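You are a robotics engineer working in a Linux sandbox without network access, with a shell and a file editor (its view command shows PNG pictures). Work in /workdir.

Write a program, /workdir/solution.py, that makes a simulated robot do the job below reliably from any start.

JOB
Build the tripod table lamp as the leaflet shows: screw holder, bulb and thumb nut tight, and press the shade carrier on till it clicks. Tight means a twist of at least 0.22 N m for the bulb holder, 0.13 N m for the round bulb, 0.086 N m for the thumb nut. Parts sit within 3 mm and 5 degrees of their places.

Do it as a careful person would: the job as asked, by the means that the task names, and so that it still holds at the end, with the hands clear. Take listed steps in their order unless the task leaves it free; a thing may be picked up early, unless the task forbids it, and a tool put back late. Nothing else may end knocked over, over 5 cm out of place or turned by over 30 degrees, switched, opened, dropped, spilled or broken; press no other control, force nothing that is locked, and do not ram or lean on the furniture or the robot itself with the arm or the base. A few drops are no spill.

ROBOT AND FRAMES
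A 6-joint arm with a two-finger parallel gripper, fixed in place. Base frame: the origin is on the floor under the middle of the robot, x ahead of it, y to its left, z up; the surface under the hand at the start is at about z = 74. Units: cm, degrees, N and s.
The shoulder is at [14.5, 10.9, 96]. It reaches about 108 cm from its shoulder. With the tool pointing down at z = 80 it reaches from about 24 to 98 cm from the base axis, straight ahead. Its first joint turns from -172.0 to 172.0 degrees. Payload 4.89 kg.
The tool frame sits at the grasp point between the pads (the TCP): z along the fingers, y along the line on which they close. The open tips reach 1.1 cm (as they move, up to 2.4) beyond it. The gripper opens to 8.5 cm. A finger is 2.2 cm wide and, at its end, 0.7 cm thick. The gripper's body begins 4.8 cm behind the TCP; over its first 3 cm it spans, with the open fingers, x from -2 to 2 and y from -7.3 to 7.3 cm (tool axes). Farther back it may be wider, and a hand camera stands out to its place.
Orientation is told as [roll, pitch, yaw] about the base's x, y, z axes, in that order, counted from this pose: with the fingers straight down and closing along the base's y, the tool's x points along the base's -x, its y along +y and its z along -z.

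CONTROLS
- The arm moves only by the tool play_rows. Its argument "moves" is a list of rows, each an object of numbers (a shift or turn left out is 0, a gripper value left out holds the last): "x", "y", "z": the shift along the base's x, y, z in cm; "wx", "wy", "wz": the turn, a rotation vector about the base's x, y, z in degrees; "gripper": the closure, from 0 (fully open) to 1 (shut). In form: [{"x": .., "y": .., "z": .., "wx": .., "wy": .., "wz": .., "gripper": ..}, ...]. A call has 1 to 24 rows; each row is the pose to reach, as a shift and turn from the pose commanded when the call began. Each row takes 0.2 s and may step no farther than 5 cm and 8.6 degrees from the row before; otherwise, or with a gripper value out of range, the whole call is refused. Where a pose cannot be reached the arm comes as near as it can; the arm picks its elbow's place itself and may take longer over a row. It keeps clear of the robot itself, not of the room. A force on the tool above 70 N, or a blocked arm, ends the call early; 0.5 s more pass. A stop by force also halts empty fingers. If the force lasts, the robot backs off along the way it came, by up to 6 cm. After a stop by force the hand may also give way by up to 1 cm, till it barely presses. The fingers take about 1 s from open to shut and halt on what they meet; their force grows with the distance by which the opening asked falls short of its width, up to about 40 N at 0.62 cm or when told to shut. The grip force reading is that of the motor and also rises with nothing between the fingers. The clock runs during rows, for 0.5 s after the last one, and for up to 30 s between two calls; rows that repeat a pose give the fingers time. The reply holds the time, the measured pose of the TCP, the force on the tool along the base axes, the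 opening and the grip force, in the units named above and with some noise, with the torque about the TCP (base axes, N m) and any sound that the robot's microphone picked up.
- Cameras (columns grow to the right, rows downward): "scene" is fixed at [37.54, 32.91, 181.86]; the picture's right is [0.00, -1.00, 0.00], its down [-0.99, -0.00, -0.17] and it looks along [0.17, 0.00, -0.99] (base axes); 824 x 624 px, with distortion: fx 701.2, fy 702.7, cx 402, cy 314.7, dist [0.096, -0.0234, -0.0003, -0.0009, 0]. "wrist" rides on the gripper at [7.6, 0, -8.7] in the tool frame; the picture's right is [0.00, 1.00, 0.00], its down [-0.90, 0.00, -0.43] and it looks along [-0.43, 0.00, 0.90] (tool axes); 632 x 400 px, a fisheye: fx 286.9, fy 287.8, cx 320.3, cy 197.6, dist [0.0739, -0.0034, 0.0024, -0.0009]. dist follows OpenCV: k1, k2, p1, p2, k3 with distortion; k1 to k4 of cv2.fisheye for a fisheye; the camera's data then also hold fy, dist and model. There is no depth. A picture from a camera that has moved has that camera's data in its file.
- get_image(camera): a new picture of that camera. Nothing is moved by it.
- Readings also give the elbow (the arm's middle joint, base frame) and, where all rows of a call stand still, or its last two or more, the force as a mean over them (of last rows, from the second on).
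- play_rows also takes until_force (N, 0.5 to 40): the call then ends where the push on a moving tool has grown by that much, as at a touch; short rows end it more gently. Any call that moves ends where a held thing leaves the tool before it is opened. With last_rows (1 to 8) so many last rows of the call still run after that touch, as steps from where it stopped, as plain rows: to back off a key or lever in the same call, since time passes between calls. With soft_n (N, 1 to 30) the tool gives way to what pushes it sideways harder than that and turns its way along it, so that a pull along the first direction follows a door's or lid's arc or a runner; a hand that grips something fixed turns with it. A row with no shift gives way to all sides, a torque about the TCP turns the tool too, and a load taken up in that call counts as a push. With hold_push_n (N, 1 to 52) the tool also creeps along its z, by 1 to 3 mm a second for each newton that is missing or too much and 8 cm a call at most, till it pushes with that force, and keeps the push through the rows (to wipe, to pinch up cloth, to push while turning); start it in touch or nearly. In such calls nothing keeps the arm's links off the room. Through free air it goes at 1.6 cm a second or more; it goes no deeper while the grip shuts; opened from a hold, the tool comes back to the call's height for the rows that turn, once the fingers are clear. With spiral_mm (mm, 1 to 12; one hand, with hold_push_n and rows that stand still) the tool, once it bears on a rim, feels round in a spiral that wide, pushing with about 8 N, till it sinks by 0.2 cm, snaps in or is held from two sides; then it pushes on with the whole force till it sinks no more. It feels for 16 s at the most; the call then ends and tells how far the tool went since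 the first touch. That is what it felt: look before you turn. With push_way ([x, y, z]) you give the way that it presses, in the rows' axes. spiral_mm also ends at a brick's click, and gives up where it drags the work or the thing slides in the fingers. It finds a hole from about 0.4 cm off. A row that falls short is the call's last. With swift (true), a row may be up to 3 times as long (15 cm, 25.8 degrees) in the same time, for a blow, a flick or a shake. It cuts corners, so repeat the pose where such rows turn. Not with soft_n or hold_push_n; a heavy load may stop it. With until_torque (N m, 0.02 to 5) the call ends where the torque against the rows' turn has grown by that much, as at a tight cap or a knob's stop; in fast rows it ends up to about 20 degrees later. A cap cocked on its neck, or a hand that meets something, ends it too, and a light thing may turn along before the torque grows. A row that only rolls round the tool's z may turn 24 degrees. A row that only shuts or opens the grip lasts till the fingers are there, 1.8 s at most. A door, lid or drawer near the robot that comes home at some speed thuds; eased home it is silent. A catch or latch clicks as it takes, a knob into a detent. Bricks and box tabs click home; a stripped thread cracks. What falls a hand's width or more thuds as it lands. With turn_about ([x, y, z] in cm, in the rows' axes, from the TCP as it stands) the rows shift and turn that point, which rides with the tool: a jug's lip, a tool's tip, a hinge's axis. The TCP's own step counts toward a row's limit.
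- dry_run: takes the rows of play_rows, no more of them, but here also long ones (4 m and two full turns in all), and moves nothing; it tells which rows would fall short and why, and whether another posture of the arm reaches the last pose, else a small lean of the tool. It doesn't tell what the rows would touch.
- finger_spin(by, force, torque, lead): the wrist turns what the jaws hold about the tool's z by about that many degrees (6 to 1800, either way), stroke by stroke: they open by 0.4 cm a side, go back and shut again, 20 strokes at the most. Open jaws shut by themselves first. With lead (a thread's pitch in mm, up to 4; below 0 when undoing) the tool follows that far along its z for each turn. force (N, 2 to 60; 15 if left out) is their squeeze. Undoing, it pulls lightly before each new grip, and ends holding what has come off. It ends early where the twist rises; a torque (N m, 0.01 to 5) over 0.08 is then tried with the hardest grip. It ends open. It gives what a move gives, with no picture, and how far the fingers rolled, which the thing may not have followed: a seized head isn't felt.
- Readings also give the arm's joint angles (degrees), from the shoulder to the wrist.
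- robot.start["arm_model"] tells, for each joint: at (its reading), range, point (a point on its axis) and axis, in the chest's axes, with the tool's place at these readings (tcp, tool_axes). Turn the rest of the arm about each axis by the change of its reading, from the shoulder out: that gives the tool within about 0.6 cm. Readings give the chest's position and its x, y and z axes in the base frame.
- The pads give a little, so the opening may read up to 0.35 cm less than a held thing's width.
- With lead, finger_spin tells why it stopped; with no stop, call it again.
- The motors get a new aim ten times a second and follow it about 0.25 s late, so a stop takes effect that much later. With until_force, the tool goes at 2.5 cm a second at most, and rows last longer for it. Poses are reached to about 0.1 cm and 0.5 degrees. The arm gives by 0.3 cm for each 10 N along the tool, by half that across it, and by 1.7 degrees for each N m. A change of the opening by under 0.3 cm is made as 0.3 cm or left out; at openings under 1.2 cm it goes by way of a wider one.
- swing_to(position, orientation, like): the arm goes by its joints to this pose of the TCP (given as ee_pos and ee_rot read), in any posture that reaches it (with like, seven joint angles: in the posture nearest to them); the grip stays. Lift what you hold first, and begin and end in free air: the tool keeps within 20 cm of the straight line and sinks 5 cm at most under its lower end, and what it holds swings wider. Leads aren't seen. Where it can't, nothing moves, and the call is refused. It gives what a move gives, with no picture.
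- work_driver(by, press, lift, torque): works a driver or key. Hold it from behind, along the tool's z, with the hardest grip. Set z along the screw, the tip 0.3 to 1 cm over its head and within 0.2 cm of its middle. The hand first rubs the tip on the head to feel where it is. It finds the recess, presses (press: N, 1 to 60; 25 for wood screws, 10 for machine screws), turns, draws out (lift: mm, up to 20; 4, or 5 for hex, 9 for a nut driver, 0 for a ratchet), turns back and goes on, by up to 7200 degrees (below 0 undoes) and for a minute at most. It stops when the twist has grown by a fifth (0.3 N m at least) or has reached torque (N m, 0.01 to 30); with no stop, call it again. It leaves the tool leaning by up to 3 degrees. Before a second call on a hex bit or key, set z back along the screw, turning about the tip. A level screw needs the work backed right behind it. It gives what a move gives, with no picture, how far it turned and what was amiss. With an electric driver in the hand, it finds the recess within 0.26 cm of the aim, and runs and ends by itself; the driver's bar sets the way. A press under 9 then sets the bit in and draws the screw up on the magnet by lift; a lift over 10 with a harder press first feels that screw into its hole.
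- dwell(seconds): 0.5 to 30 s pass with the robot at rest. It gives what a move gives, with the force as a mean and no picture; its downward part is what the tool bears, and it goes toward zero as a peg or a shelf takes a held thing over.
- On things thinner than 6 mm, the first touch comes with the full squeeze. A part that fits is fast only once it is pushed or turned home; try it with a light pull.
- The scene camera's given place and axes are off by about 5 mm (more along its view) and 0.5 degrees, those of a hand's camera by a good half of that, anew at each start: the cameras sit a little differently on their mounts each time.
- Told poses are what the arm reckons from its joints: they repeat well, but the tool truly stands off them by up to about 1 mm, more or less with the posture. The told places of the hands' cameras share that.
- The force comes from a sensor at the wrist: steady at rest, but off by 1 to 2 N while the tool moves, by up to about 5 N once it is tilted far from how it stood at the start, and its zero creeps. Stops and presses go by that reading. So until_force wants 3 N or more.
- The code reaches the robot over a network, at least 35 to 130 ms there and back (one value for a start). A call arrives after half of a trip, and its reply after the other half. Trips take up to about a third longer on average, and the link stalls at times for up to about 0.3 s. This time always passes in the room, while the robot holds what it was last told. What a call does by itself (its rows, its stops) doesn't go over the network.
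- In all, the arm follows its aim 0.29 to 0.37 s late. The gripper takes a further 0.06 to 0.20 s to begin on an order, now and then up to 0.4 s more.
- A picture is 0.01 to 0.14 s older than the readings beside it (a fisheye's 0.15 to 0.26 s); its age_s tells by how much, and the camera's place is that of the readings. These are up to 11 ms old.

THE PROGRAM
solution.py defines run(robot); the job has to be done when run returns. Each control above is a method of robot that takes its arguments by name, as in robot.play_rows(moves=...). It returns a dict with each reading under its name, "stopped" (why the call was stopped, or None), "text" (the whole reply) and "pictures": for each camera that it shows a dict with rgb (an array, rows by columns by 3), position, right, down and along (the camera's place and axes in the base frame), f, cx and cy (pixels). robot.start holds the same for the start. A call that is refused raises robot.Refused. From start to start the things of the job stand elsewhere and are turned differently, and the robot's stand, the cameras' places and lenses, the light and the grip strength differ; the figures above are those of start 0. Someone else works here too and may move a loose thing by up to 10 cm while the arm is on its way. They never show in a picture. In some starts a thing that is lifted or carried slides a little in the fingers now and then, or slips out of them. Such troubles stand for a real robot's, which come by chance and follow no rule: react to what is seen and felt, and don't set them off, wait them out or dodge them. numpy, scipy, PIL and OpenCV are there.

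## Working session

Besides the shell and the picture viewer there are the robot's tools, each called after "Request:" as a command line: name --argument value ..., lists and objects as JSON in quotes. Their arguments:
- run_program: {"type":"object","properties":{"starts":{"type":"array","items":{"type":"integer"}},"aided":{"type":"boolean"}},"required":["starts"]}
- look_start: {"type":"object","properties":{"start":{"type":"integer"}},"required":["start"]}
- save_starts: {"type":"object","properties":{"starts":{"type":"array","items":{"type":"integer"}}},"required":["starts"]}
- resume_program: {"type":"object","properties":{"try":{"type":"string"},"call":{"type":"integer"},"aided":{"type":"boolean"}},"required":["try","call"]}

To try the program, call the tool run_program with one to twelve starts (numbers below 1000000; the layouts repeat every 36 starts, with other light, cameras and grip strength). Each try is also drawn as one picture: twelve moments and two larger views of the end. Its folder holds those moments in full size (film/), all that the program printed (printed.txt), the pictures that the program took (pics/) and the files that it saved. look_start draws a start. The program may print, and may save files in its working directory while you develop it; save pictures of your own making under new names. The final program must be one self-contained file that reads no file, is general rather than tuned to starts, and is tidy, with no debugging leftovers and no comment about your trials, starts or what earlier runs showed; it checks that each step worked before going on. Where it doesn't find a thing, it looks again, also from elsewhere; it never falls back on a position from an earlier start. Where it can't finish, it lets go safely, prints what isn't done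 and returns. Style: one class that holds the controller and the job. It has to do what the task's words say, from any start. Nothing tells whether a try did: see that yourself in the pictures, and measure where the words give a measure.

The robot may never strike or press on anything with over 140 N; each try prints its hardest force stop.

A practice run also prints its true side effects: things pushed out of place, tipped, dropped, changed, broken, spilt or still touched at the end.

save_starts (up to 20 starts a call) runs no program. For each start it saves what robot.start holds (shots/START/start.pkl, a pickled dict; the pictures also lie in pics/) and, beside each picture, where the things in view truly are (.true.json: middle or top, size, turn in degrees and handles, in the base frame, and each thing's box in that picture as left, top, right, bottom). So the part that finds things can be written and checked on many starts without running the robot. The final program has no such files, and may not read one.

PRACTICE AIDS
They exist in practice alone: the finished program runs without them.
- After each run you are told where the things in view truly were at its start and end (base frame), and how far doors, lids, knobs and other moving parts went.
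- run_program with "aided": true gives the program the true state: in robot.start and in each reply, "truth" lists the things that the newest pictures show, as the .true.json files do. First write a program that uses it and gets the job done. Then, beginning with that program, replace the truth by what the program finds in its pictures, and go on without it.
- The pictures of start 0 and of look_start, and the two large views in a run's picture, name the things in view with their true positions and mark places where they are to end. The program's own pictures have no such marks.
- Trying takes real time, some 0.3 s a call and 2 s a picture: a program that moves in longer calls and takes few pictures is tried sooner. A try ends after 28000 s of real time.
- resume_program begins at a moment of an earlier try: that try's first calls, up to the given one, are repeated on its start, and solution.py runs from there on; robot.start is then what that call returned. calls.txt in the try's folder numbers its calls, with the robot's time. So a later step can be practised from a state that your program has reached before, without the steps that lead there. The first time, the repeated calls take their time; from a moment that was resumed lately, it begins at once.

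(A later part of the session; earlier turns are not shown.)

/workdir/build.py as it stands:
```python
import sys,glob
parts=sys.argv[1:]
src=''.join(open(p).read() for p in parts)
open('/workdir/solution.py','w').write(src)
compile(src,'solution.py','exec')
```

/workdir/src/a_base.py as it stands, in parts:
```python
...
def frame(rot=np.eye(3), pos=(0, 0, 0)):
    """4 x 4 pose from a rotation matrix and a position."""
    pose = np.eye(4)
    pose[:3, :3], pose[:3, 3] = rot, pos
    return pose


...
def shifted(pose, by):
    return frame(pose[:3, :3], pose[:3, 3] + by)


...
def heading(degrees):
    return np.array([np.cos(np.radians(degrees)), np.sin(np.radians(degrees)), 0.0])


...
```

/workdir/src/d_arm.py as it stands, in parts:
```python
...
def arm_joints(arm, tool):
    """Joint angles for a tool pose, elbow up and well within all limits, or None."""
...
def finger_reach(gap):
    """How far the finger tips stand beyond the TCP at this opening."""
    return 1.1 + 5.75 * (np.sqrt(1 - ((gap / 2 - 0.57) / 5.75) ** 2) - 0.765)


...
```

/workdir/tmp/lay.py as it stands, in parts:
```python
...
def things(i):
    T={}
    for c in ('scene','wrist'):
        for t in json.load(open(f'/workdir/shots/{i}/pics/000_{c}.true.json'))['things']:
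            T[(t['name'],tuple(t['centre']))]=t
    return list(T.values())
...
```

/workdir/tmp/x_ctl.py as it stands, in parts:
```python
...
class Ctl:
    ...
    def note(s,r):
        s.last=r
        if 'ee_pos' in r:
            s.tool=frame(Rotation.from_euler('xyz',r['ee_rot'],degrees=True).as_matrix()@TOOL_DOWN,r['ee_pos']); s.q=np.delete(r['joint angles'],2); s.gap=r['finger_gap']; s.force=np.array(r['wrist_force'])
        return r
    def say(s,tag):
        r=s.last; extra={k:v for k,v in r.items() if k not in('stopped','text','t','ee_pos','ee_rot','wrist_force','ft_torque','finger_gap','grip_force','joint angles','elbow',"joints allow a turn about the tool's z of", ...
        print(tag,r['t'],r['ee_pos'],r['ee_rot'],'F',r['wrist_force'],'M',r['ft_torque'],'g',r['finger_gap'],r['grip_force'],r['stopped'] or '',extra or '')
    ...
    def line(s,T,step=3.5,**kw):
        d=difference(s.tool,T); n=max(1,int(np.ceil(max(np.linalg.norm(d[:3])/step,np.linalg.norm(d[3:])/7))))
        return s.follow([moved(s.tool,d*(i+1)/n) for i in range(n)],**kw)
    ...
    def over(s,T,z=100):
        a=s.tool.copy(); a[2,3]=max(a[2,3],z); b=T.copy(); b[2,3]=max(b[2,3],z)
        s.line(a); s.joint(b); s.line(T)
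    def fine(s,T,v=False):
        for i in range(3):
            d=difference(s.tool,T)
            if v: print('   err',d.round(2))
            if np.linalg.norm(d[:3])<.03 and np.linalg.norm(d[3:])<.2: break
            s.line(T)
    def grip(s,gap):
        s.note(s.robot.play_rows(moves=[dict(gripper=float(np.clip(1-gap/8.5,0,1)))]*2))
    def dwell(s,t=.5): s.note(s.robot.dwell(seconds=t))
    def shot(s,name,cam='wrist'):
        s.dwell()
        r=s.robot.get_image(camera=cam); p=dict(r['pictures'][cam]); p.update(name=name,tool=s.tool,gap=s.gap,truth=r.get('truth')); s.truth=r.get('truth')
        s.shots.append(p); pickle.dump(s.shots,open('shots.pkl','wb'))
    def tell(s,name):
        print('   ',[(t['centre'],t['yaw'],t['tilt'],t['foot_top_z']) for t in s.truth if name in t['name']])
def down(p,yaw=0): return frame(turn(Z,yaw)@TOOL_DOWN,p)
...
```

```bash
cd /workdir && cat tmp/x_ctl.py tmp/x1.py && cat tmp/vis0.py && tail -15 runs/010_start0/calls.txt
```

```text
import pickle
class Ctl:
    def __init__(s,robot):
        s.robot=robot; s.arm=pickle.load(open('/workdir/tmp/arm.pkl','rb')) if 'arm_model' not in robot.start else arm_layout(robot.start); s.note(robot.start); s.shots=[]
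    def note(s,r):
        s.last=r
        if 'ee_pos' in r:
            s.tool=frame(Rotation.from_euler('xyz',r['ee_rot'],degrees=True).as_matrix()@TOOL_DOWN,r['ee_pos']); s.q=np.delete(r['joint angles'],2); s.gap=r['finger_gap']; s.force=np.array(r['wrist_force'])
        return r
    def say(s,tag):
        r=s.last; extra={k:v for k,v in r.items() if k not in('stopped','text','t','ee_pos','ee_rot','wrist_force','ft_torque','finger_gap','grip_force','joint angles','elbow',"joints allow a turn about the tool's z of",'chest position','chest axes','pictures','truth')}
        print(tag,r['t'],r['ee_pos'],r['ee_rot'],'F',r['wrist_force'],'M',r['ft_torque'],'g',r['finger_gap'],r['grip_force'],r['stopped'] or '',extra or '')
    def follow(s,poses,g=None,**kw):
        for i in range(0,len(poses),23):
            rows=[dict(zip(('x','y','z','wx','wy','wz'),map(float,difference(s.tool,p)))) for p in poses[i:i+23]]
            if g is not None:
                for r in rows: r['gripper']=g
            s.note(s.robot.play_rows(moves=rows+([] if kw else rows[-1:]),**kw))
            if s.last['stopped']: s.say('  stop'); return False
        return True
    def line(s,T,step=3.5,**kw):
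        d=difference(s.tool,T); n=max(1,int(np.ceil(max(np.linalg.norm(d[:3])/step,np.linalg.norm(d[3:])/7))))
        return s.follow([moved(s.tool,d*(i+1)/n) for i in range(n)],**kw)
    def joint(s,T):
        q=arm_joints(s.arm,T); assert q is not None,T
        qs=np.linspace(s.q,q,400); P=[arm_chain(s.arm,a)[0] for a in qs]; out=[];last=s.tool
        for p in P:
            d=difference(last,p)
            if np.linalg.norm(d[:3])>3.5 or np.linalg.norm(d[3:])>6: out.append(p); last=p
        return s.follow(out+[T])
    def over(s,T,z=100):
        a=s.tool.copy(); a[2,3]=max(a[2,3],z); b=T.copy(); b[2,3]=max(b[2,3],z)
        s.line(a); s.joint(b); s.line(T)
    def fine(s,T,v=False):
        for i in range(3):
            d=difference(s.tool,T)
            if v: print('   err',d.round(2))
            if np.linalg.norm(d[:3])<.03 and np.linalg.norm(d[3:])<.2: break
            s.line(T)
    def grip(s,gap):
        s.note(s.robot.play_rows(moves=[dict(gripper=float(np.clip(1-gap/8.5,0,1)))]*2))
    def dwell(s,t=.5): s.note(s.robot.dwell(seconds=t))
    def shot(s,name,cam='wrist'):
        s.dwell()
        r=s.robot.get_image(camera=cam); p=dict(r['pictures'][cam]); p.update(name=name,tool=s.tool,gap=s.gap,truth=r.get('truth')); s.truth=r.get('truth')
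        s.shots.append(p); pickle.dump(s.shots,open('shots.pkl','wb'))
    def tell(s,name):
        print('   ',[(t['centre'],t['yaw'],t['tilt'],t['foot_top_z']) for t in s.truth if name in t['name']])
def down(p,yaw=0): return frame(turn(Z,yaw)@TOOL_DOWN,p)
def looking(target,dist,yaw,tilt):
    R=turn(Z,yaw)@turn(Y,-tilt)@TOOL_DOWN; return frame(R,np.array(target)-R[:,2]*dist)
LH,LO,K=6.6,1.97,4.9
def leg_grasp(e,s):
    d=unit([2*LO,0,-2*K]); n=-Y
    z=np.cos(np.radians(e))*d-np.sin(np.radians(e))*n; x=np.sin(np.radians(e))*d+np.cos(np.radians(e))*n
    return frame(np.column_stack([x,np.cross(z,x),z]),d*s-n*.5+1.1*x-2.45*z)
def lying_leg(x,y,yaw): return frame(turn(Z,yaw)@turn(X,-90)@turn(Y,180),[x,y,74.73])
def place(c,name,xy,z_tip,w,F,z_bottom,depth,yaw=0):
    tip=finger_reach(w); c.grip(min(8.5,w+2)); T=down([*xy,74+z_tip+tip],yaw); c.over(shifted(T,[0,0,5]),99); c.shot(name); c.line(T,1.5); c.grip(0); c.say('shut'); c.line(shifted(c.tool,[0,0,4])); c.shot(name+' up'); c.say('up'); c.tell(name)
    t=[t for t in c.truth if name in t['name']][0]; off=np.array(t['centre'])-c.tool[:3,3]; print(off)
    T=down([F[0],F[1],z_bottom+z_tip+tip+.4],yaw); c.over(T,z_bottom+z_tip+tip+3); c.fine(T); c.shot(name+' above'); c.tell(name); c.tell('foot')
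    c.line(shifted(c.tool,[0,0,-depth]),.2,until_force=6); c.dwell(); c.say('down'); c.shot(name+' down'); c.tell(name)
def run(robot):
    c=Ctl(robot); F=np.array([60.34,31.25,74]); c.dwell()
    c.grip(8.5); c.over(looking(F+[0,0,14],5,0,-10),99); c.shot('legs')
    place(c,'hub',(48.6,31.42),.35,5.7,F,90.2,4,0)
    c.grip(7.5); c.line(shifted(c.tool,[0,0,5])); c.shot('hub on'); c.tell('hub'); c.tell('leg')
    place(c,'holder',(41.08,11.6),1.2,4.5,F,90.2,2,0)
    for i in range(3):
        c.note(robot.finger_spin(by=1800,lead=1.5,torque=.3,force=20)); c.say("spin"); txt=c.last["text"]; c.shot('spin'); c.tell('holder'); c.tell('foot')
        if 'twist' in txt: break
import sys; sys.path.insert(0,'/workdir/src')
from a_base import *
import pickle, json
def make_view(p):
    v=dict(told=frame(np.array([p['right'],p['down'],p['along']]).T,p['position']),f=np.array([p['f'],p['fy']]),c=np.array([p['cx'],p['cy']]),dist=np.array(p['dist']),fisheye=p['model']=='fisheye',rgb=p['rgb'],name=p.get('name'))
    u,_,w=np.linalg.svd(v['told'][:3,:3]); v['told'][:3,:3]=u@w
    v['pose']=v['told']
    im=p['rgb'].astype(np.float32)
    s=im.sum(2)+30
    v['feat']=np.dstack([im.mean(2)/100,(im[...,0]-im[...,2])/np.sqrt(s*350)*4]).astype(np.float32)
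    dark=(cv2.blur(im,(3,3)).max(2)<62).astype(np.uint8)
    n,lab=cv2.connectedComponents(dark)
    ids=set(lab[-1])|{lab[0,0],lab[0,-1]}; ids.discard(0)
    m=np.isin(lab,list(ids)).astype(np.uint8)
    v['mask']=cv2.dilate(cv2.morphologyEx(m,cv2.MORPH_CLOSE,np.ones((9,9))),np.ones((13,13)))==0
    return v
def project(v,P,pose=None):
    q=apply(inverse(v['pose'] if pose is None else pose),P)
    r=np.maximum(np.hypot(q[...,0],q[...,1]),1e-9); t=np.arctan2(r,q[...,2]); k=v['dist']; t2=t*t
    td=t*(1+t2*(k[0]+t2*(k[1]+t2*(k[2]+t2*k[3]))))
    return q[...,:2]*(td/r)[...,None]*v['f']+v['c']
# pieces: ('lathe',profile,creases) ('prism',poly,half) ('wire',a,b,r) ('loop',pts)
def contour(shape,eye,step=0.2):
    P=[];T=[]
    for pc in shape:
        if pc[0]=='lathe':
            prof=np.array(pc[1],float); rho=np.hypot(eye[0],eye[1]); ph=np.arctan2(eye[1],eye[0])
            for a,b in zip(prof[:-1],prof[1:]):
                d=unit(b-a); nr,nz=d[1],-d[0]
                if nr<0.05: continue
                s=spaced(a,b,step); c=(s[:,0]-nz*(eye[2]-s[:,1])/nr)/rho
                ok=abs(c)<0.97; s=s[ok]; c=c[ok]
                for sg in(1,-1):
                    f=ph+sg*np.arccos(c); e=np.c_[np.cos(f),np.sin(f),0*f]
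                    p=e*s[:,:1]+Z*s[:,1:]; P.append(p); T.append(np.cross(e*nr+Z*nz,p-eye))
            for r,z in pc[2]:
                n=max(16,int(6.28*r/step/1.5)); f=np.arange(n)*2*np.pi/n
                P.append(np.c_[r*np.cos(f),r*np.sin(f),z+0*f]); T.append(np.c_[-np.sin(f),np.cos(f),0*f])
        elif pc[0]=='prism':
            poly=np.array(pc[1],float);h=pc[2]
            for i in range(len(poly)):
                a,b=poly[i],poly[(i+1)%len(poly)]; d=unit(b-a); n=np.array([d[1],0,-d[0]])
                A=np.array([a[0],0,a[1]]);B=np.array([b[0],0,b[1]]); D=unit(B-A)
                side=(eye-A)@n>0
                for sg in(1,-1):
                    if (sg*eye[1]>h)!=side:
                        p=spaced(A+D*.15,B-D*.15,step)+Y*h*sg; P.append(p); T.append(p*0+D)
        elif pc[0]=='wire':
            a,b=np.array(pc[1],float),np.array(pc[2],float); p=spaced(a,b,step*2); m=unit(np.cross(b-a,p-eye))
            for sg in(1,-1): P.append(p+sg*m*pc[3]); T.append(p*0+b-a)
        elif pc[0]=='loop':
            L=np.array(pc[1],float)
            for a,b in zip(L,np.roll(L,-1,0)):
                d=unit(b-a); p=spaced(a+d*.2,b-d*.2,step*.7); P.append(p); T.append(p*0+d)
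    return np.vstack(P),unit(np.vstack(T))
def inside(shape,Q):
    hit=np.zeros(Q.shape[:-1],bool)
    for pc in shape:
        if pc[0]=='lathe':
            prof=np.array(pc[1],float); r=np.hypot(Q[...,0],Q[...,1]); z=Q[...,2]
            hit|=(r<np.interp(z,prof[:,1],prof[:,0])-0.04)&(z>prof[0,1]+.02)&(z<prof[-1,1]-.02)&(r>(pc[3]+0.04 if len(pc)>3 else -1))
    return hit
def visible(shape,P,eye):
    s=np.r_[np.arange(.1,2,.1),np.arange(2,14,.3)]
    return ~inside(shape,P[:,None]+unit(eye-P)[:,None]*s[:,None]).any(1)
def measure(v,uv,nrm,R,w):
    s=np.arange(-R-1.5,R+1.51,.5)
    tn=nrm[:,::-1]*[1,-1]; prof=0
    for o in(-1,0,1):
        g=(uv[:,None]+nrm[:,None]*s[:,None]+o*tn[:,None]).astype(np.float32)
        prof=prof+cv2.remap(v['feat'],g[...,0],g[...,1],cv2.INTER_CUBIC)/3
    d=np.linalg.norm(ndimage.gaussian_filter1d(prof,1.2,axis=1,order=1)*w,axis=2)*2
    pk=(d[:,1:-1]>=d[:,2:])&(d[:,1:-1]>=d[:,:-2])
    sc=d[:,1:-1]*pk*np.exp(-.5*(s[1:-1]/R)**2*2); i=sc.argmax(1)+1; k=np.arange(len(i))
    a,b,c=d[k,i-1],d[k,i],d[k,i+1]
    return s[i]+.5*np.clip(.5*(a-c)/np.minimum(a-2*b+c,-1e-9),-1,1), b*(sc.max(1)>0)
def bundle(params,free,scene,views,ranges,prior={}):
    """scene(params)-> list of (shape,pose,viewnames,w)"""
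    def cams(p,v): return v['told']@twist([p['c%d'%i] for i in range(6)])
    def lens(p,v):
        u=dict(v); u['f']=v['f']*(1+p.get('df',0)/100); u['dist']=v['dist']+[p.get('dk',0)/100,0,0,0]; u['c']=v['c']+[p.get('dcx',0),p.get('dcy',0)]; return u
    def pts(p):
        out=[]
        for shape,pose,names,w in scene(p):
            for n in names:
                v=views[n]; cp=cams(p,v); eye=apply(inverse(pose),cp[:3,3]); P,T=contour(shape,eye)
                out.append((v,lens(p,v),cp,shape,pose,eye,P,T,w))
        return out
    for R in ranges:
        obs=[]
        for v,l,cp,shape,pose,eye,P,T,w in pts(params):
            uv=project(l,apply(pose,P),cp); t=unit(project(l,apply(pose,P+T*.01),cp)-uv); n=t[:,::-1]*[1,-1]
            ok=visible(shape,P,eye)&(uv>4).all(1)&(uv<[627,395]).all(1)
            ii=np.clip(uv,0,[631,399]).astype(int); ok&=v['mask'][ii[:,1],ii[:,0]]
            off,st=measure(v,uv,n,R,w); ok&=st>0.02
            obs.append((ok,uv,n,off,np.minimum(st/.08,1),v))
        def res(p):
            r=[]
            for (v,l,cp,shape,pose,eye,P,T,w),(ok,uv,n,off,st,_) in zip(pts(p),obs):
                r.append((((project(l,apply(pose,P),cp)-uv)*n).sum(1)-off)[ok] if len(P)==len(ok) else -off[ok])
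            return np.concatenate(r)
        r0=res(params); st=np.concatenate([o[4][o[0]] for o in obs])
        J=np.array([(res({**params,k:params[k]+1e-4})-r0)/1e-4 for k in free]).T
        dx=np.zeros(len(free))
        for it in range(8):
            r=r0+J@dx; w=st/(1+(r/max(.35,R/6))**2)
            H=J.T@(J*w[:,None])+np.eye(len(free))*2; dx=-np.linalg.solve(H,J.T@(w*r0))
        for k,d in zip(free,dx): params[k]+=d
    sd=np.sqrt(np.diag(np.linalg.inv(H)))
    print('n',len(r),'med',np.median(abs(r)).round(3)); print(' '.join(f'{k}={params[k]:.3f}({s:.2f})' for k,s in zip(free,sd)))
    return obs
def overlay(obs,name,cols=5,size=330):
    from mont import mont
    ims=[]
    for ok,uv,n,off,st,v in obs:
        if ok.sum()<3: continue
        lo,hi=uv[ok].min(0),uv[ok].max(0); c=(lo+hi)/2; r=max(hi-lo)/2+8; k=size/2/r
        im=cv2.warpAffine(v['rgb'][:,:,::-1],np.array([[k,0,size/2-k*c[0]],[0,k,size/2-k*c[1]]]),(size,size),flags=cv2.INTER_CUBIC)
        for p,o in zip((uv[ok]-c)*k+size/2,off[ok]): cv2.circle(im,(int(p[0]*16),int(p[1]*16)),14,(0,255,0) if abs(o)<.7 else (0,0,255),-1,cv2.LINE_AA,4)
        cv2.putText(im,v['name'],(3,15),0,.5,(255,0,0),1); ims.append(im)
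    mont(ims,name,cols)
344 541.9 s play_rows
345 543.1 s play_rows
346 544.3 s play_rows
347 545.4 s dwell
348 545.4 s get_image
349 547.6 s play_rows
350 548.7 s dwell
351 549.8 s dwell
352 549.9 s get_image
353 619.1 s finger_spin
354 620.2 s dwell
355 620.3 s get_image
356 645.7 s finger_spin
357 646.8 s dwell
358 646.9 s get_image
```

View /workdir/start0/pics/000_scene.png

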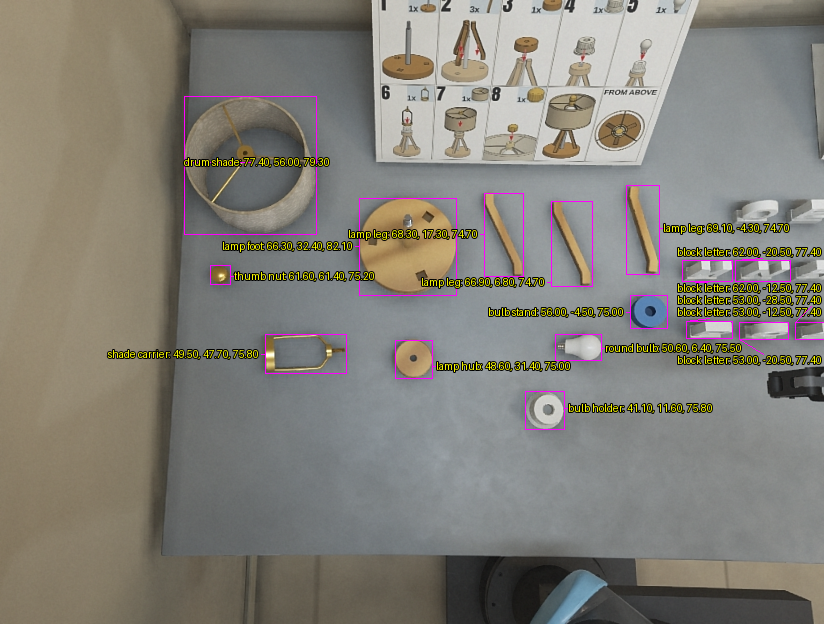

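View /workdir/tmp/leaf.png

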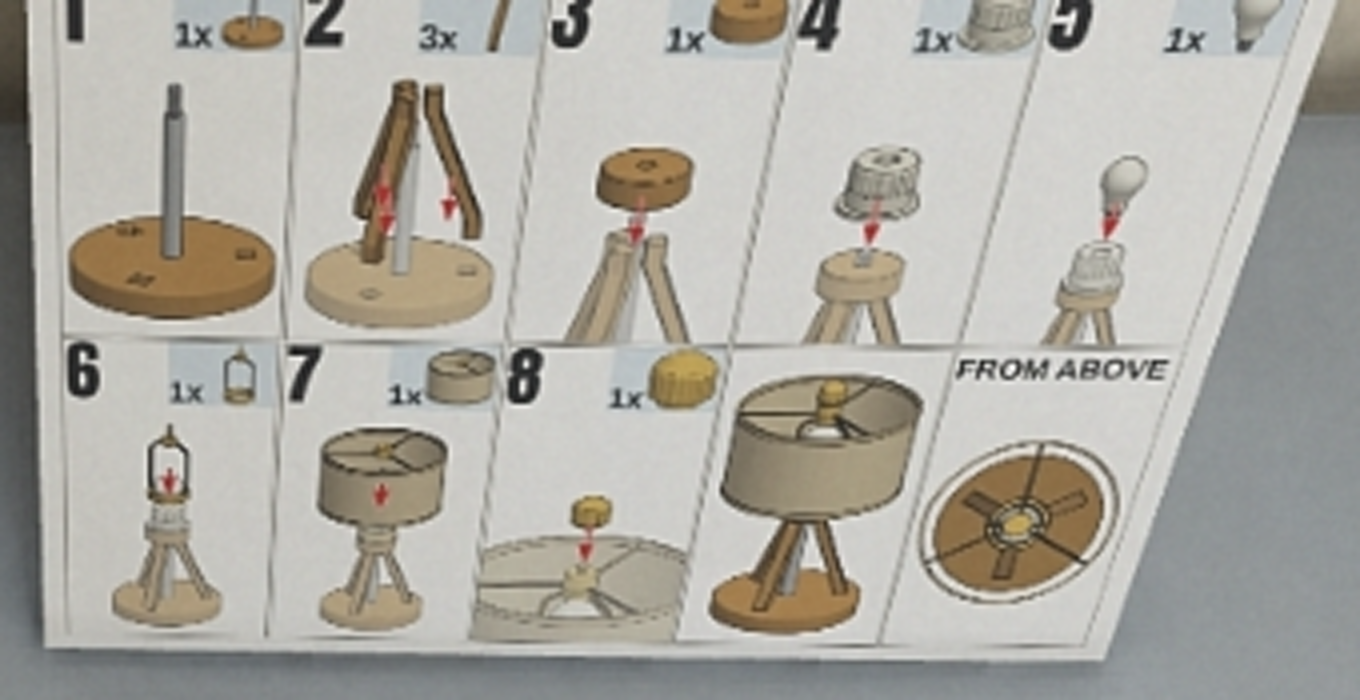

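```bash
cd /workdir && cat tmp/lay.py tmp/show.py tmp/mont.py; python3 - <<'E'
import pickle
S=pickle.load(open('runs/004_start0/shots.pkl','rb'))
print([(i,s['name']) for i,s in enumerate(S)])
import json
print(json.dumps(json.load(open('shots/0/pics/000_scene.true.json')))[:1500] if 0 else '')
E
ls shots/0 shots/0/pics
```

```text
import pickle, json, numpy as np, cv2
def things(i):
    T={}
    for c in ('scene','wrist'):
        for t in json.load(open(f'/workdir/shots/{i}/pics/000_{c}.true.json'))['things']:
            T[(t['name'],tuple(t['centre']))]=t
    return list(T.values())
if __name__=='__main__':
  W=[]
  for i in range(36):
    T=things(i)
    im=np.full((300,330,3),255,np.uint8)
    P=lambda p:(int(250-p[1]*2.2),int(260-p[0]*2.2))
    cv2.circle(im,P((0,0)),20,(0,0,0),1)
    for r in (50,98): cv2.circle(im,P((0,0)),int(r*2.2),(220,220,220),1)
    col={'lamp foot':(0,120,200),'thumb nut':(0,200,200),'lamp leg':(0,80,160),'bulb stand':(255,0,0),'bulb holder':(90,90,90),'block letter':(190,190,190),'drum shade':(100,150,100),'shade carrier':(0,180,0),'round bulb':(255,0,255),'lamp hub':(0,0,255)}
    for t in T:
        c=np.array(t['centre']);a=np.radians(t['yaw'])
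        if t['name']=='lamp leg':
            d=np.array([-np.sin(a),np.cos(a),0])*6.6; cv2.line(im,P(c-d),P(c+d),col[t['name']],3)
        else: cv2.circle(im,P(c),int(max(t['size'][0],12 if 'carrier' in t['name'] else 0)*1.1),col[t['name']],2)
    cv2.putText(im,str(i),(5,25),0,0.8,(0,0,255),2); W.append(im)
  cv2.imwrite('tmp/m.png',np.vstack([np.hstack(W[k:k+6]) for k in range(0,36,6)]))
  R={}
  for i in range(36):
    for t in things(i):
        c=t['centre'];R.setdefault(t['name'],[]).append((np.hypot(c[0],c[1]),np.degrees(np.arctan2(c[1],c[0])),*t['size'],t['tilt'],t['foot_top_z'][0]))
  for k,v in R.items(): v=np.array(v);print(k,len(v),v.min(0).round(1),v.max(0).round(1))
from mont import *
import glob
d=sorted(glob.glob('runs/*/shots.pkl'))[-1] if sys.argv[1]=='-' else glob.glob(f'runs/{sys.argv[1]}*/shots.pkl')[0]
S=pickle.load(open(d,'rb')); print(d,[p['name'] for p in S])
ims=[]
for i in (eval(sys.argv[2]) if len(sys.argv)>2 else range(len(S))):
    p=S[i]; im=p['rgb'][:,:,::-1].copy()
    if im.shape[0]>400: im=cv2.resize(im,(528,400),interpolation=cv2.INTER_AREA)
    cv2.putText(im,p['name'],(5,25),0,0.8,(0,0,255),2); ims.append(im)
mont(ims,'tmp/m.png',min(3,len(ims)))
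import cv2, numpy as np, pickle, sys
def mont(ims,name,cols=3):
    h=max(i.shape[0] for i in ims); w=max(i.shape[1] for i in ims)
    ims=[cv2.copyMakeBorder(i,0,h-i.shape[0],0,w-i.shape[1],0) for i in ims]
    while len(ims)%cols: ims.append(np.zeros_like(ims[0]))
    cv2.imwrite(name,np.vstack([np.hstack(ims[k:k+cols]) for k in range(0,len(ims),cols)]))
[(0, 'over'), (1, 'leg'), (2, 'leg2'), (3, 'leg3'), (4, 'hub'), (5, 'hub2'), (6, 'holder'), (7, 'holder2'), (8, 'bulb'), (9, 'bulb2'), (10, 'stand'), (11, 'stand2'), (12, 'carr'), (13, 'carr2'), (14, 'carr3'), (15, 'nut'), (16, 'nut2'), (17, 'shade'), (18, 'foot'), (19, 'foot2'), (20, 'foot3'), (21, 'leaf'), (22, 'leaf2'), (23, 'leaf3')]

shots/0:
pics
start.pkl

shots/0/pics:
000_scene.json
000_scene.png
000_scene.true.json
000_wrist.json
000_wrist.png
000_wrist.true.json
```

```bash
cd /workdir && python3 tmp/show.py 004 "[8,9,10,12,13,14,15,16,17]" >/dev/null; python3 - <<'E'
import sys; sys.path.insert(0,'tmp')
from lay import things
for t in things(0): 
    if 'letter' not in t['name']: print(t)
E
```

```text
{'name': 'lamp foot', 'centre': [66.3, 32.4, 82.1], 'size': [15.0, 15.0, 16.2], 'yaw': -66.0, 'tilt': 0, 'foot_top_z': [74.0, 90.2], 'box': [498, 217, 594, 323]}
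{'name': 'lamp leg', 'centre': [68.3, 17.3, 74.7], 'size': [5.3, 1.5, 13.2], 'yaw': -88.0, 'tilt': 90, 'foot_top_z': [74.0, 75.5], 'box': [462, 235, 483, 290]}
{'name': 'lamp leg', 'centre': [66.9, 6.8, 74.7], 'size': [5.3, 1.5, 13.2], 'yaw': -90.0, 'tilt': 90, 'foot_top_z': [74.0, 75.5], 'box': [412, 231, 424, 251]}
{'name': 'lamp leg', 'centre': [69.1, -4.3, 74.7], 'size': [5.3, 1.5, 13.2], 'yaw': -98.0, 'tilt': 90, 'foot_top_z': [74.0, 75.5], 'box': [352, 241, 372, 304]}
{'name': 'lamp hub', 'centre': [48.6, 31.4, 75.0], 'size': [5.7, 5.7, 2.0], 'yaw': -42.0, 'tilt': 0, 'foot_top_z': [74.0, 76.0], 'box': [546, 154, 577, 189]}
{'name': 'drum shade', 'centre': [77.4, 56.0, 79.3], 'size': [17.7, 17.7, 10.6], 'yaw': 176.0, 'tilt': 0, 'foot_top_z': [74.0, 84.6], 'box': [550, 245, 642, 344]}
{'name': 'bulb holder', 'centre': [41.1, 11.6, 75.8], 'size': [5.6, 5.6, 3.6], 'yaw': 0.0, 'tilt': 0, 'foot_top_z': [74.0, 77.6], 'box': [458, 98, 502, 140]}
{'name': 'round bulb', 'centre': [50.6, 6.4, 75.5], 'size': [3.8, 3.8, 6.7], 'yaw': 42.0, 'tilt': 74, 'foot_top_z': [72.3, 78.7], 'box': [419, 168, 458, 194]}
{'name': 'shade carrier', 'centre': [49.5, 47.7, 75.8], 'size': [5.6, 5.5, 12.0], 'yaw': 8.0, 'tilt': 101, 'foot_top_z': [71.3, 80.2], 'box': [593, 164, 645, 194]}
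{'name': 'thumb nut', 'centre': [61.6, 61.4, 75.2], 'size': [2.7, 2.7, 2.4], 'yaw': 57.0, 'tilt': 0, 'foot_top_z': [74.0, 76.4], 'box': [621, 221, 633, 234]}
{'name': 'bulb stand', 'centre': [56.0, -4.5, 75.0], 'size': [4.8, 4.8, 2.0], 'yaw': -90.0, 'tilt': 0, 'foot_top_z': [74.0, 76.0], 'box': [352, 195, 384, 228]}
```

View /workdir/tmp/m.png

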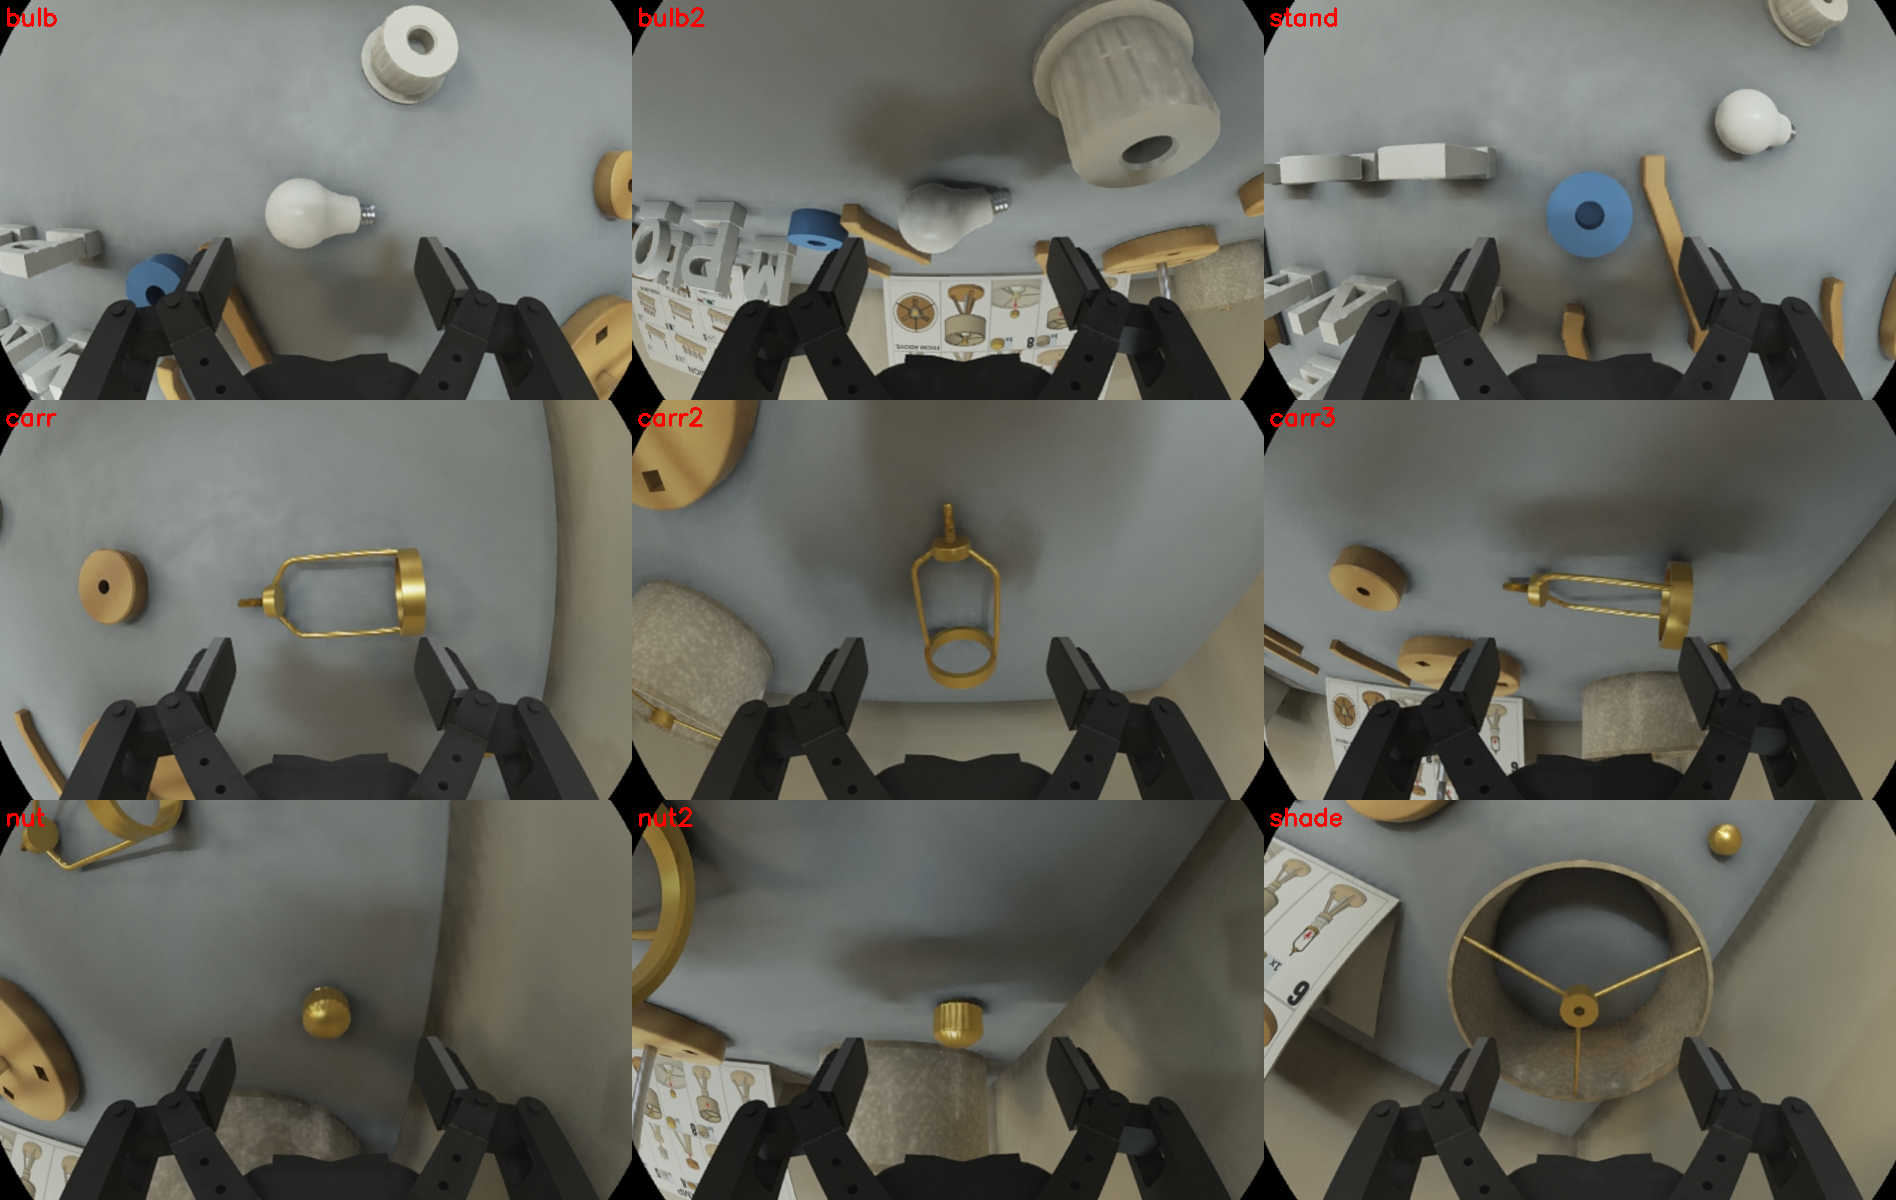

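```bash
cd /workdir && cp tmp/x1.py tmp/x1_hub.py && cat > tmp/x1.py <<'E'
def toolR(az,e,flip=False):
    z=np.cos(np.radians(e))*heading(az)-np.sin(np.radians(e))*Z
    x=np.sin(np.radians(e))*heading(az)+np.cos(np.radians(e))*Z
    if flip: x=-x
    return np.column_stack([x,np.cross(z,x),z])
def run(robot):
    c=Ctl(robot); F=np.array([60.32,31.22,74]); c.dwell()
    c.line(shifted(c.tool,[0,0,8])); c.grip(6.5)
    ax=-np.cos(np.radians(16))*heading(86)+np.sin(np.radians(16))*Z
    G=np.array([50.55,6.5,75.5])+1.45*ax
    R=toolR(86,62); tip=finger_reach(3.8)
    T=frame(R,G-R[:,2]*(tip-1.2)); print(arm_joints(c.arm,T))
    c.over(shifted(T,-R[:,2]*5),104); c.shot('pre'); c.tell('bulb'); c.line(T,1.5); c.grip(3.5); c.say('shut'); c.shot('shut'); c.tell('round')
    c.line(shifted(c.tool,[0,0,8])); c.shot('up'); c.say('up'); c.tell('round')
    # place in stand
    S=np.array([56.0,-4.5,74]); R=toolR(0,90-46); Gp=S+[0,0,5.25]
    T=frame(R,Gp-R[:,2]*(tip-1.2)); print(arm_joints(c.arm,T))
    c.over(shifted(T,[0,0,2.5]),90); c.shot('above'); c.tell('bulb'); 
    t=[t for t in c.truth if 'round' in t['name']][0]; st=[t for t in c.truth if 'stand' in t['name']][0]
    d=np.array(st['centre'])-t['centre']; d[2]=0; c.line(shifted(c.tool,d))
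    c.line(shifted(c.tool,[0,0,-3]),.2,until_force=4); c.dwell(); c.say('down'); c.shot('down'); c.tell('bulb')
    c.grip(6.5); c.line(shifted(c.tool,-R[:,2]*5)); c.shot('rel'); c.tell('bulb')
    t=[t for t in c.truth if 'round' in t['name']][0]
    G=np.array(t['centre'])+[0,0,1.45]
    T=down(G+[0,0,tip-1.2],0); c.over(shifted(T,[0,0,5]),88); c.shot('pre2'); c.line(T,1.5); c.grip(3.5); c.say('shut'); c.line(shifted(c.tool,[0,0,5])); c.shot('up2'); c.tell('bulb')
    T=down([F[0],F[1],92.6+.5+4.8+tip-1.2],0); c.over(T,104); c.fine(T); c.shot('above2'); c.tell('bulb')
    c.line(shifted(c.tool,[0,0,-2.5]),.2,until_force=4); c.dwell(); c.say('down'); c.shot('down2'); c.tell('bulb')
    for i in range(3):
        c.note(robot.finger_spin(by=1800,lead=1.8,torque=.18,force=15)); c.say("spin"); txt=c.last["text"]; print(txt); c.shot('spin'); c.tell('bulb'); c.tell('foot')
        if 'twist' in txt: break
E
python3 build.py src/a_base.py src/d_arm.py tmp/x_ctl.py tmp/x1.py
```

```text
(no output)
```

Request:
resume_program --try "010_start0" --call 357 --aided true

```text
start 0: the program ran to its end; ended at 769 s after 62 calls; force stops 0; side effects: none; picture: runs/011_start0/film.png
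truly, at the start (base frame, cm): lamp foot middle [66.3, 32.4, 82.1], turned -66.0 degrees; lamp leg middle [68.3, 17.3, 74.7], turned -88.0 degrees; lamp leg middle [66.9, 6.8, 74.7], turned -90.0 degrees; lamp leg middle [69.1, -4.3, 74.7], turned -98.0 degrees; lamp hub middle [48.6, 31.4, 75.0], turned -42.0 degrees; drum shade middle [77.4, 56.0, 79.3], turned 176.0 degrees; bulb holder middle [41.1, 11.6, 75.8], turned 0.0 degrees; round bulb middle [50.6, 6.4, 75.5], turned 42.0 degrees; shade carrier middle [49.5, 47.7, 75.8], turned 8.0 degrees; thumb nut middle [61.6, 61.4, 75.2], turned 57.0 degrees; block letter middle [53.0, -12.5, 77.4], turned -90.0 degrees; block letter middle [53.0, -20.5, 77.4], turned -90.0 degrees; bulb stand middle [56.0, -4.5, 75.0], turned -90.0 degrees; block letter middle [62.0, -12.5, 77.4], turned -90.0 degrees; block letter middle [53.0, -28.5, 77.4], turned -90.0 degrees; block letter middle [62.0, -20.5, 77.4], turned -90.0 degrees
truly, at the end (base frame, cm): lamp foot middle [60.3, 31.2, 82.1], turned 174.0 degrees; lamp leg middle [57.2, 29.8, 81.6], turned 24.0 degrees; lamp leg middle [60.8, 34.5, 81.6], turned -94.0 degrees; lamp leg middle [63.0, 29.2, 81.6], turned 144.0 degrees; lamp hub middle [60.3, 31.2, 88.0], turned -41.0 degrees; drum shade middle [77.4, 56.0, 79.3], turned 176.0 degrees; bulb holder middle [60.3, 31.2, 90.8], turned -12.0 degrees; round bulb middle [55.2, 46.4, 75.5], turned -105.0 degrees; shade carrier middle [48.3, 47.8, 75.8], turned 5.0 degrees; thumb nut middle [61.6, 61.4, 75.2], turned 57.0 degrees; lamp leaflet middle [89.6, 16.3, 87.3], turned -91.0 degrees; bulb stand middle [56.0, -4.5, 75.0], turned -90.0 degrees
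ut on nothing {'mean force': [-0.18, -0.57, -0.65], 'heard': 'thud', 'fingers rolled': 310.0, 'strokes': 3}
t: 760.5
ee_pos: [60.28, 31.25, 96.58]
ee_rot: [-0.5, -0.4, 50.1]
wrist_force: [-0.4, -0.4, -1.0]
mean force: [-0.18, -0.57, -0.65]
ft_torque: [0.04, -0.05, -0.01]
finger_gap: 0.0
grip_force: 32.0
joint angles: [17.7, 20.3, 0.0, 92.5, 113.5, 90.2, -32.4]
elbow: [19.9, 5.09, 135.8]
chest position: [-0.0, -0.0, 96.0]
chest axes: [[1.0, 0.0, 0.0], [0.0, 1.0, 0.0], [0.0, 0.0, 1.0]]
heard: thud
fingers rolled: 310.0
strokes: 3
stopped: the grip shut on nothing
    [([60.3, 31.2, 90.8], -12.0, 0, [89.0, 92.6]), ([55.2, 46.4, 75.5], -105.0, 74, [72.3, 78.7]), ([56.0, -4.5, 75.0], -90.0, 0, [74.0, 76.0])]
    [([60.3, 31.2, 82.1], 174.0, 0, [74.0, 90.2])]
spin 764.0 [60.28, 31.25, 96.58] [-0.5, -0.4, 50.1] F [-0.5, -0.8, -0.5] M [0.1, -0.06, -0.02] g 0.0 32.3 the jaws are shut, and hold nothing {'mean force': [-0.18, -0.55, -0.66], 'fingers rolled': 0.0, 'strokes': 0}
t: 764.0
ee_pos: [60.28, 31.25, 96.58]
ee_rot: [-0.5, -0.4, 50.1]
wrist_force: [-0.5, -0.8, -0.5]
mean force: [-0.18, -0.55, -0.66]
ft_torque: [0.1, -0.06, -0.02]
finger_gap: 0.0
grip_force: 32.3
joint angles: [17.7, 20.3, 0.0, 92.5, 113.5, 90.2, -32.4]
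elbow: [19.9, 5.09, 135.8]
chest position: [-0.0, -0.0, 96.0]
chest axes: [[1.0, 0.0, 0.0], [0.0, 1.0, 0.0], [0.0, 0.0, 1.0]]
fingers rolled: 0.0
strokes: 0
stopped: the jaws are shut, and hold nothing
    [([60.3, 31.2, 90.8], -12.0, 0, [89.0, 92.6]), ([55.2, 46.4, 75.5], -105.0, 74, [72.3, 78.7]), ([56.0, -4.5, 75.0], -90.0, 0, [74.0, 76.0])]
    [([60.3, 31.2, 82.1], 174.0, 0, [74.0, 90.2])]
spin 767.5 [60.28, 31.23, 96.57] [-0.5, -0.4, 50.1] F [0.0, -0.7, -0.6] M [0.08, 0.01, -0.03] g 0.0 31.8 the jaws are shut, and hold nothing {'mean force': [-0.16, -0.54, -0.66], 'fingers rolled': 0.0, 'strokes': 0}
t: 767.5
ee_pos: [60.28, 31.23, 96.57]
ee_rot: [-0.5, -0.4, 50.1]
wrist_force: [0.0, -0.7, -0.6]
mean force: [-0.16, -0.54, -0.66]
ft_torque: [0.08, 0.01, -0.03]
finger_gap: 0.0
grip_force: 31.8
joint angles: [17.7, 20.3, 0.0, 92.5, 113.5, 90.2, -32.4]
elbow: [19.9, 5.09, 135.8]
chest position: [-0.0, -0.0, 96.0]
chest axes: [[1.0, 0.0, 0.0], [0.0, 1.0, 0.0], [0.0, 0.0, 1.0]]
fingers rolled: 0.0
strokes: 0
stopped: the jaws are shut, and hold nothing
    [([60.3, 31.2, 90.8], -12.0, 0, [89.0, 92.6]), ([55.2, 46.4, 75.5], -105.0, 74, [72.3, 78.7]), ([56.0, -4.5, 75.0], -90.0, 0, [74.0, 76.0])]
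    [([60.3, 31.2, 82.1], 174.0, 0, [74.0, 90.2])]
```

```bash
cd /workdir && head -40 runs/011_start0/printed.txt | cut -c1-260; python3 tmp/show.py - "range(12)"
```

```text
[-26.4519949   21.24117679 133.27973617 143.04223755  64.2855996
  64.91972299]
    [([60.3, 31.2, 90.8], -12.0, 0, [89.0, 92.6]), ([50.6, 6.4, 75.5], 42.0, 74, [72.3, 78.7]), ([56.0, -4.5, 75.0], -90.0, 0, [74.0, 76.0])]
shut 666.4 [50.37, 4.62, 76.9] [-0.2, 28.3, -94.1] F [-0.3, -0.7, 0.8] M [0.06, -0.04, -0.03] g 3.68 17.0  {'mean force': [-0.47, -0.96, 0.67]}
    [([50.5, 6.5, 75.5], 43.0, 73, [72.3, 78.7])]
up 670.2 [50.43, 4.6, 84.84] [-0.2, 28.3, -94.1] F [-0.4, -0.8, 0.4] M [0.08, -0.02, -0.04] g 3.68 17.1  {'mean force': [-0.41, -0.93, 0.12]}
    [([50.6, 6.5, 83.4], 43.0, 73, [80.2, 86.6])]
[-32.71101178  38.76584765 148.50172409 228.33328672  67.12433294
 155.95589821]
    [([60.3, 31.2, 90.8], -12.0, 0, [89.0, 92.6]), ([57.5, -4.6, 81.7], -95.0, 91, [79.3, 84.1]), ([56.0, -4.5, 75.0], -90.0, 0, [74.0, 76.0])]
down 684.5 [53.73, -4.38, 79.45] [0.4, 45.9, 180.0] F [0.9, -0.2, -0.7] M [-0.01, 0.01, 0.07] g 3.68 17.1  {'mean force': [0.9, -0.17, -0.66]}
    [([60.3, 31.2, 90.8], -12.0, 0, [89.0, 92.6]), ([56.0, -4.4, 78.7], -95.0, 91, [76.3, 81.1]), ([56.0, -4.5, 75.0], -90.0, 0, [74.0, 76.0])]
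    [([60.3, 31.2, 90.8], -12.0, 0, [89.0, 92.6]), ([56.1, -4.5, 77.5], -44.0, 73, [74.2, 80.7]), ([56.0, -4.5, 75.0], -90.0, 0, [74.0, 76.0])]
shut 705.5 [56.08, -4.48, 80.05] [0.3, 0.0, 0.0] F [0.1, -0.1, -0.3] M [0.02, 0.02, -0.02] g 3.6 3.8  {'mean force': [0.15, -0.11, -0.14]}
    [([60.3, 31.2, 90.8], -12.0, 0, [89.0, 92.6]), ([56.1, -4.5, 82.4], -45.0, 73, [79.2, 85.7]), ([56.0, -4.5, 75.0], -90.0, 0, [74.0, 76.0])]
    [([60.3, 31.2, 90.8], -12.0, 0, [89.0, 92.6]), ([60.3, 31.2, 96.4], -45.0, 73, [93.2, 99.7]), ([56.0, -4.5, 75.0], -90.0, 0, [74.0, 76.0])]
  stop 723.3 [60.29, 31.24, 96.63] [0.0, -0.3, -0.1] F [0.7, -0.2, 1.2] M [0.06, 0.06, -0.01] g 3.6 3.8 stopped in row 13: the force on the tool changed by as much as was asked; the commanded pose now lies on the row's line, as far along as the tool got {'stop
down 724.4 [60.29, 31.24, 96.63] [0.0, -0.3, -0.1] F [1.2, 0.0, 0.7] M [0.03, 0.16, -0.03] g 3.6 4.3  {'mean force': [0.92, -0.23, 0.55]}
    [([60.3, 31.2, 90.8], -12.0, 0, [89.0, 92.6]), ([60.3, 31.2, 94.0], -44.0, 73, [90.8, 97.3]), ([56.0, -4.5, 75.0], -90.0, 0, [74.0, 76.0])]
spin 760.5 [60.28, 31.25, 96.58] [-0.5, -0.4, 50.1] F [-0.4, -0.4, -1.0] M [0.04, -0.05, -0.01] g 0.0 32.0 the grip shut on nothing {'mean force': [-0.18, -0.57, -0.65], 'heard': 'thud', 'fingers rolled': 310.0, 'strokes': 3}
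t: 760.5
ee_pos: [60.28, 31.25, 96.58]
ee_rot: [-0.5, -0.4, 50.1]
wrist_force: [-0.4, -0.4, -1.0]
mean force: [-0.18, -0.57, -0.65]
ft_torque: [0.04, -0.05, -0.01]
finger_gap: 0.0
grip_force: 32.0
joint angles: [17.7, 20.3, 0.0, 92.5, 113.5, 90.2, -32.4]
elbow: [19.9, 5.09, 135.8]
chest position: [-0.0, -0.0, 96.0]
chest axes: [[1.0, 0.0, 0.0], [0.0, 1.0, 0.0], [0.0, 0.0, 1.0]]
heard: thud
fingers rolled: 310.0
strokes: 3
stopped: the grip shut on nothing
    [([60.3, 31.2, 90.8], -12.0, 0, [89.0, 92.6]), ([55.2, 46.4, 75.5], -105.0, 74, [72.3, 78.7]), ([56.0, -4.5, 75.0], -90.0, 0, [74.0, 76.0])]
    [([60.3, 31.2, 82.1], 174.0, 0, [74.0, 90.2])]
spin 764.0 [60.28, 31.25, 96.58] [-0.5, -0.4, 50.1] F [-0.5, -0.8, -0.5] M [0.1, -0.06, -0.02] g 0.0 32.3 the jaws are shut, and hold nothing {'mean force': [-0.18, -0.55, -0.66], 'fingers rolled': 0.0, 'strokes': 0}
t: 764.0
runs/011_start0/shots.pkl ['pre', 'shut', 'up', 'above', 'down', 'rel', 'pre2', 'up2', 'above2', 'down2', 'spin', 'spin', 'spin']
```

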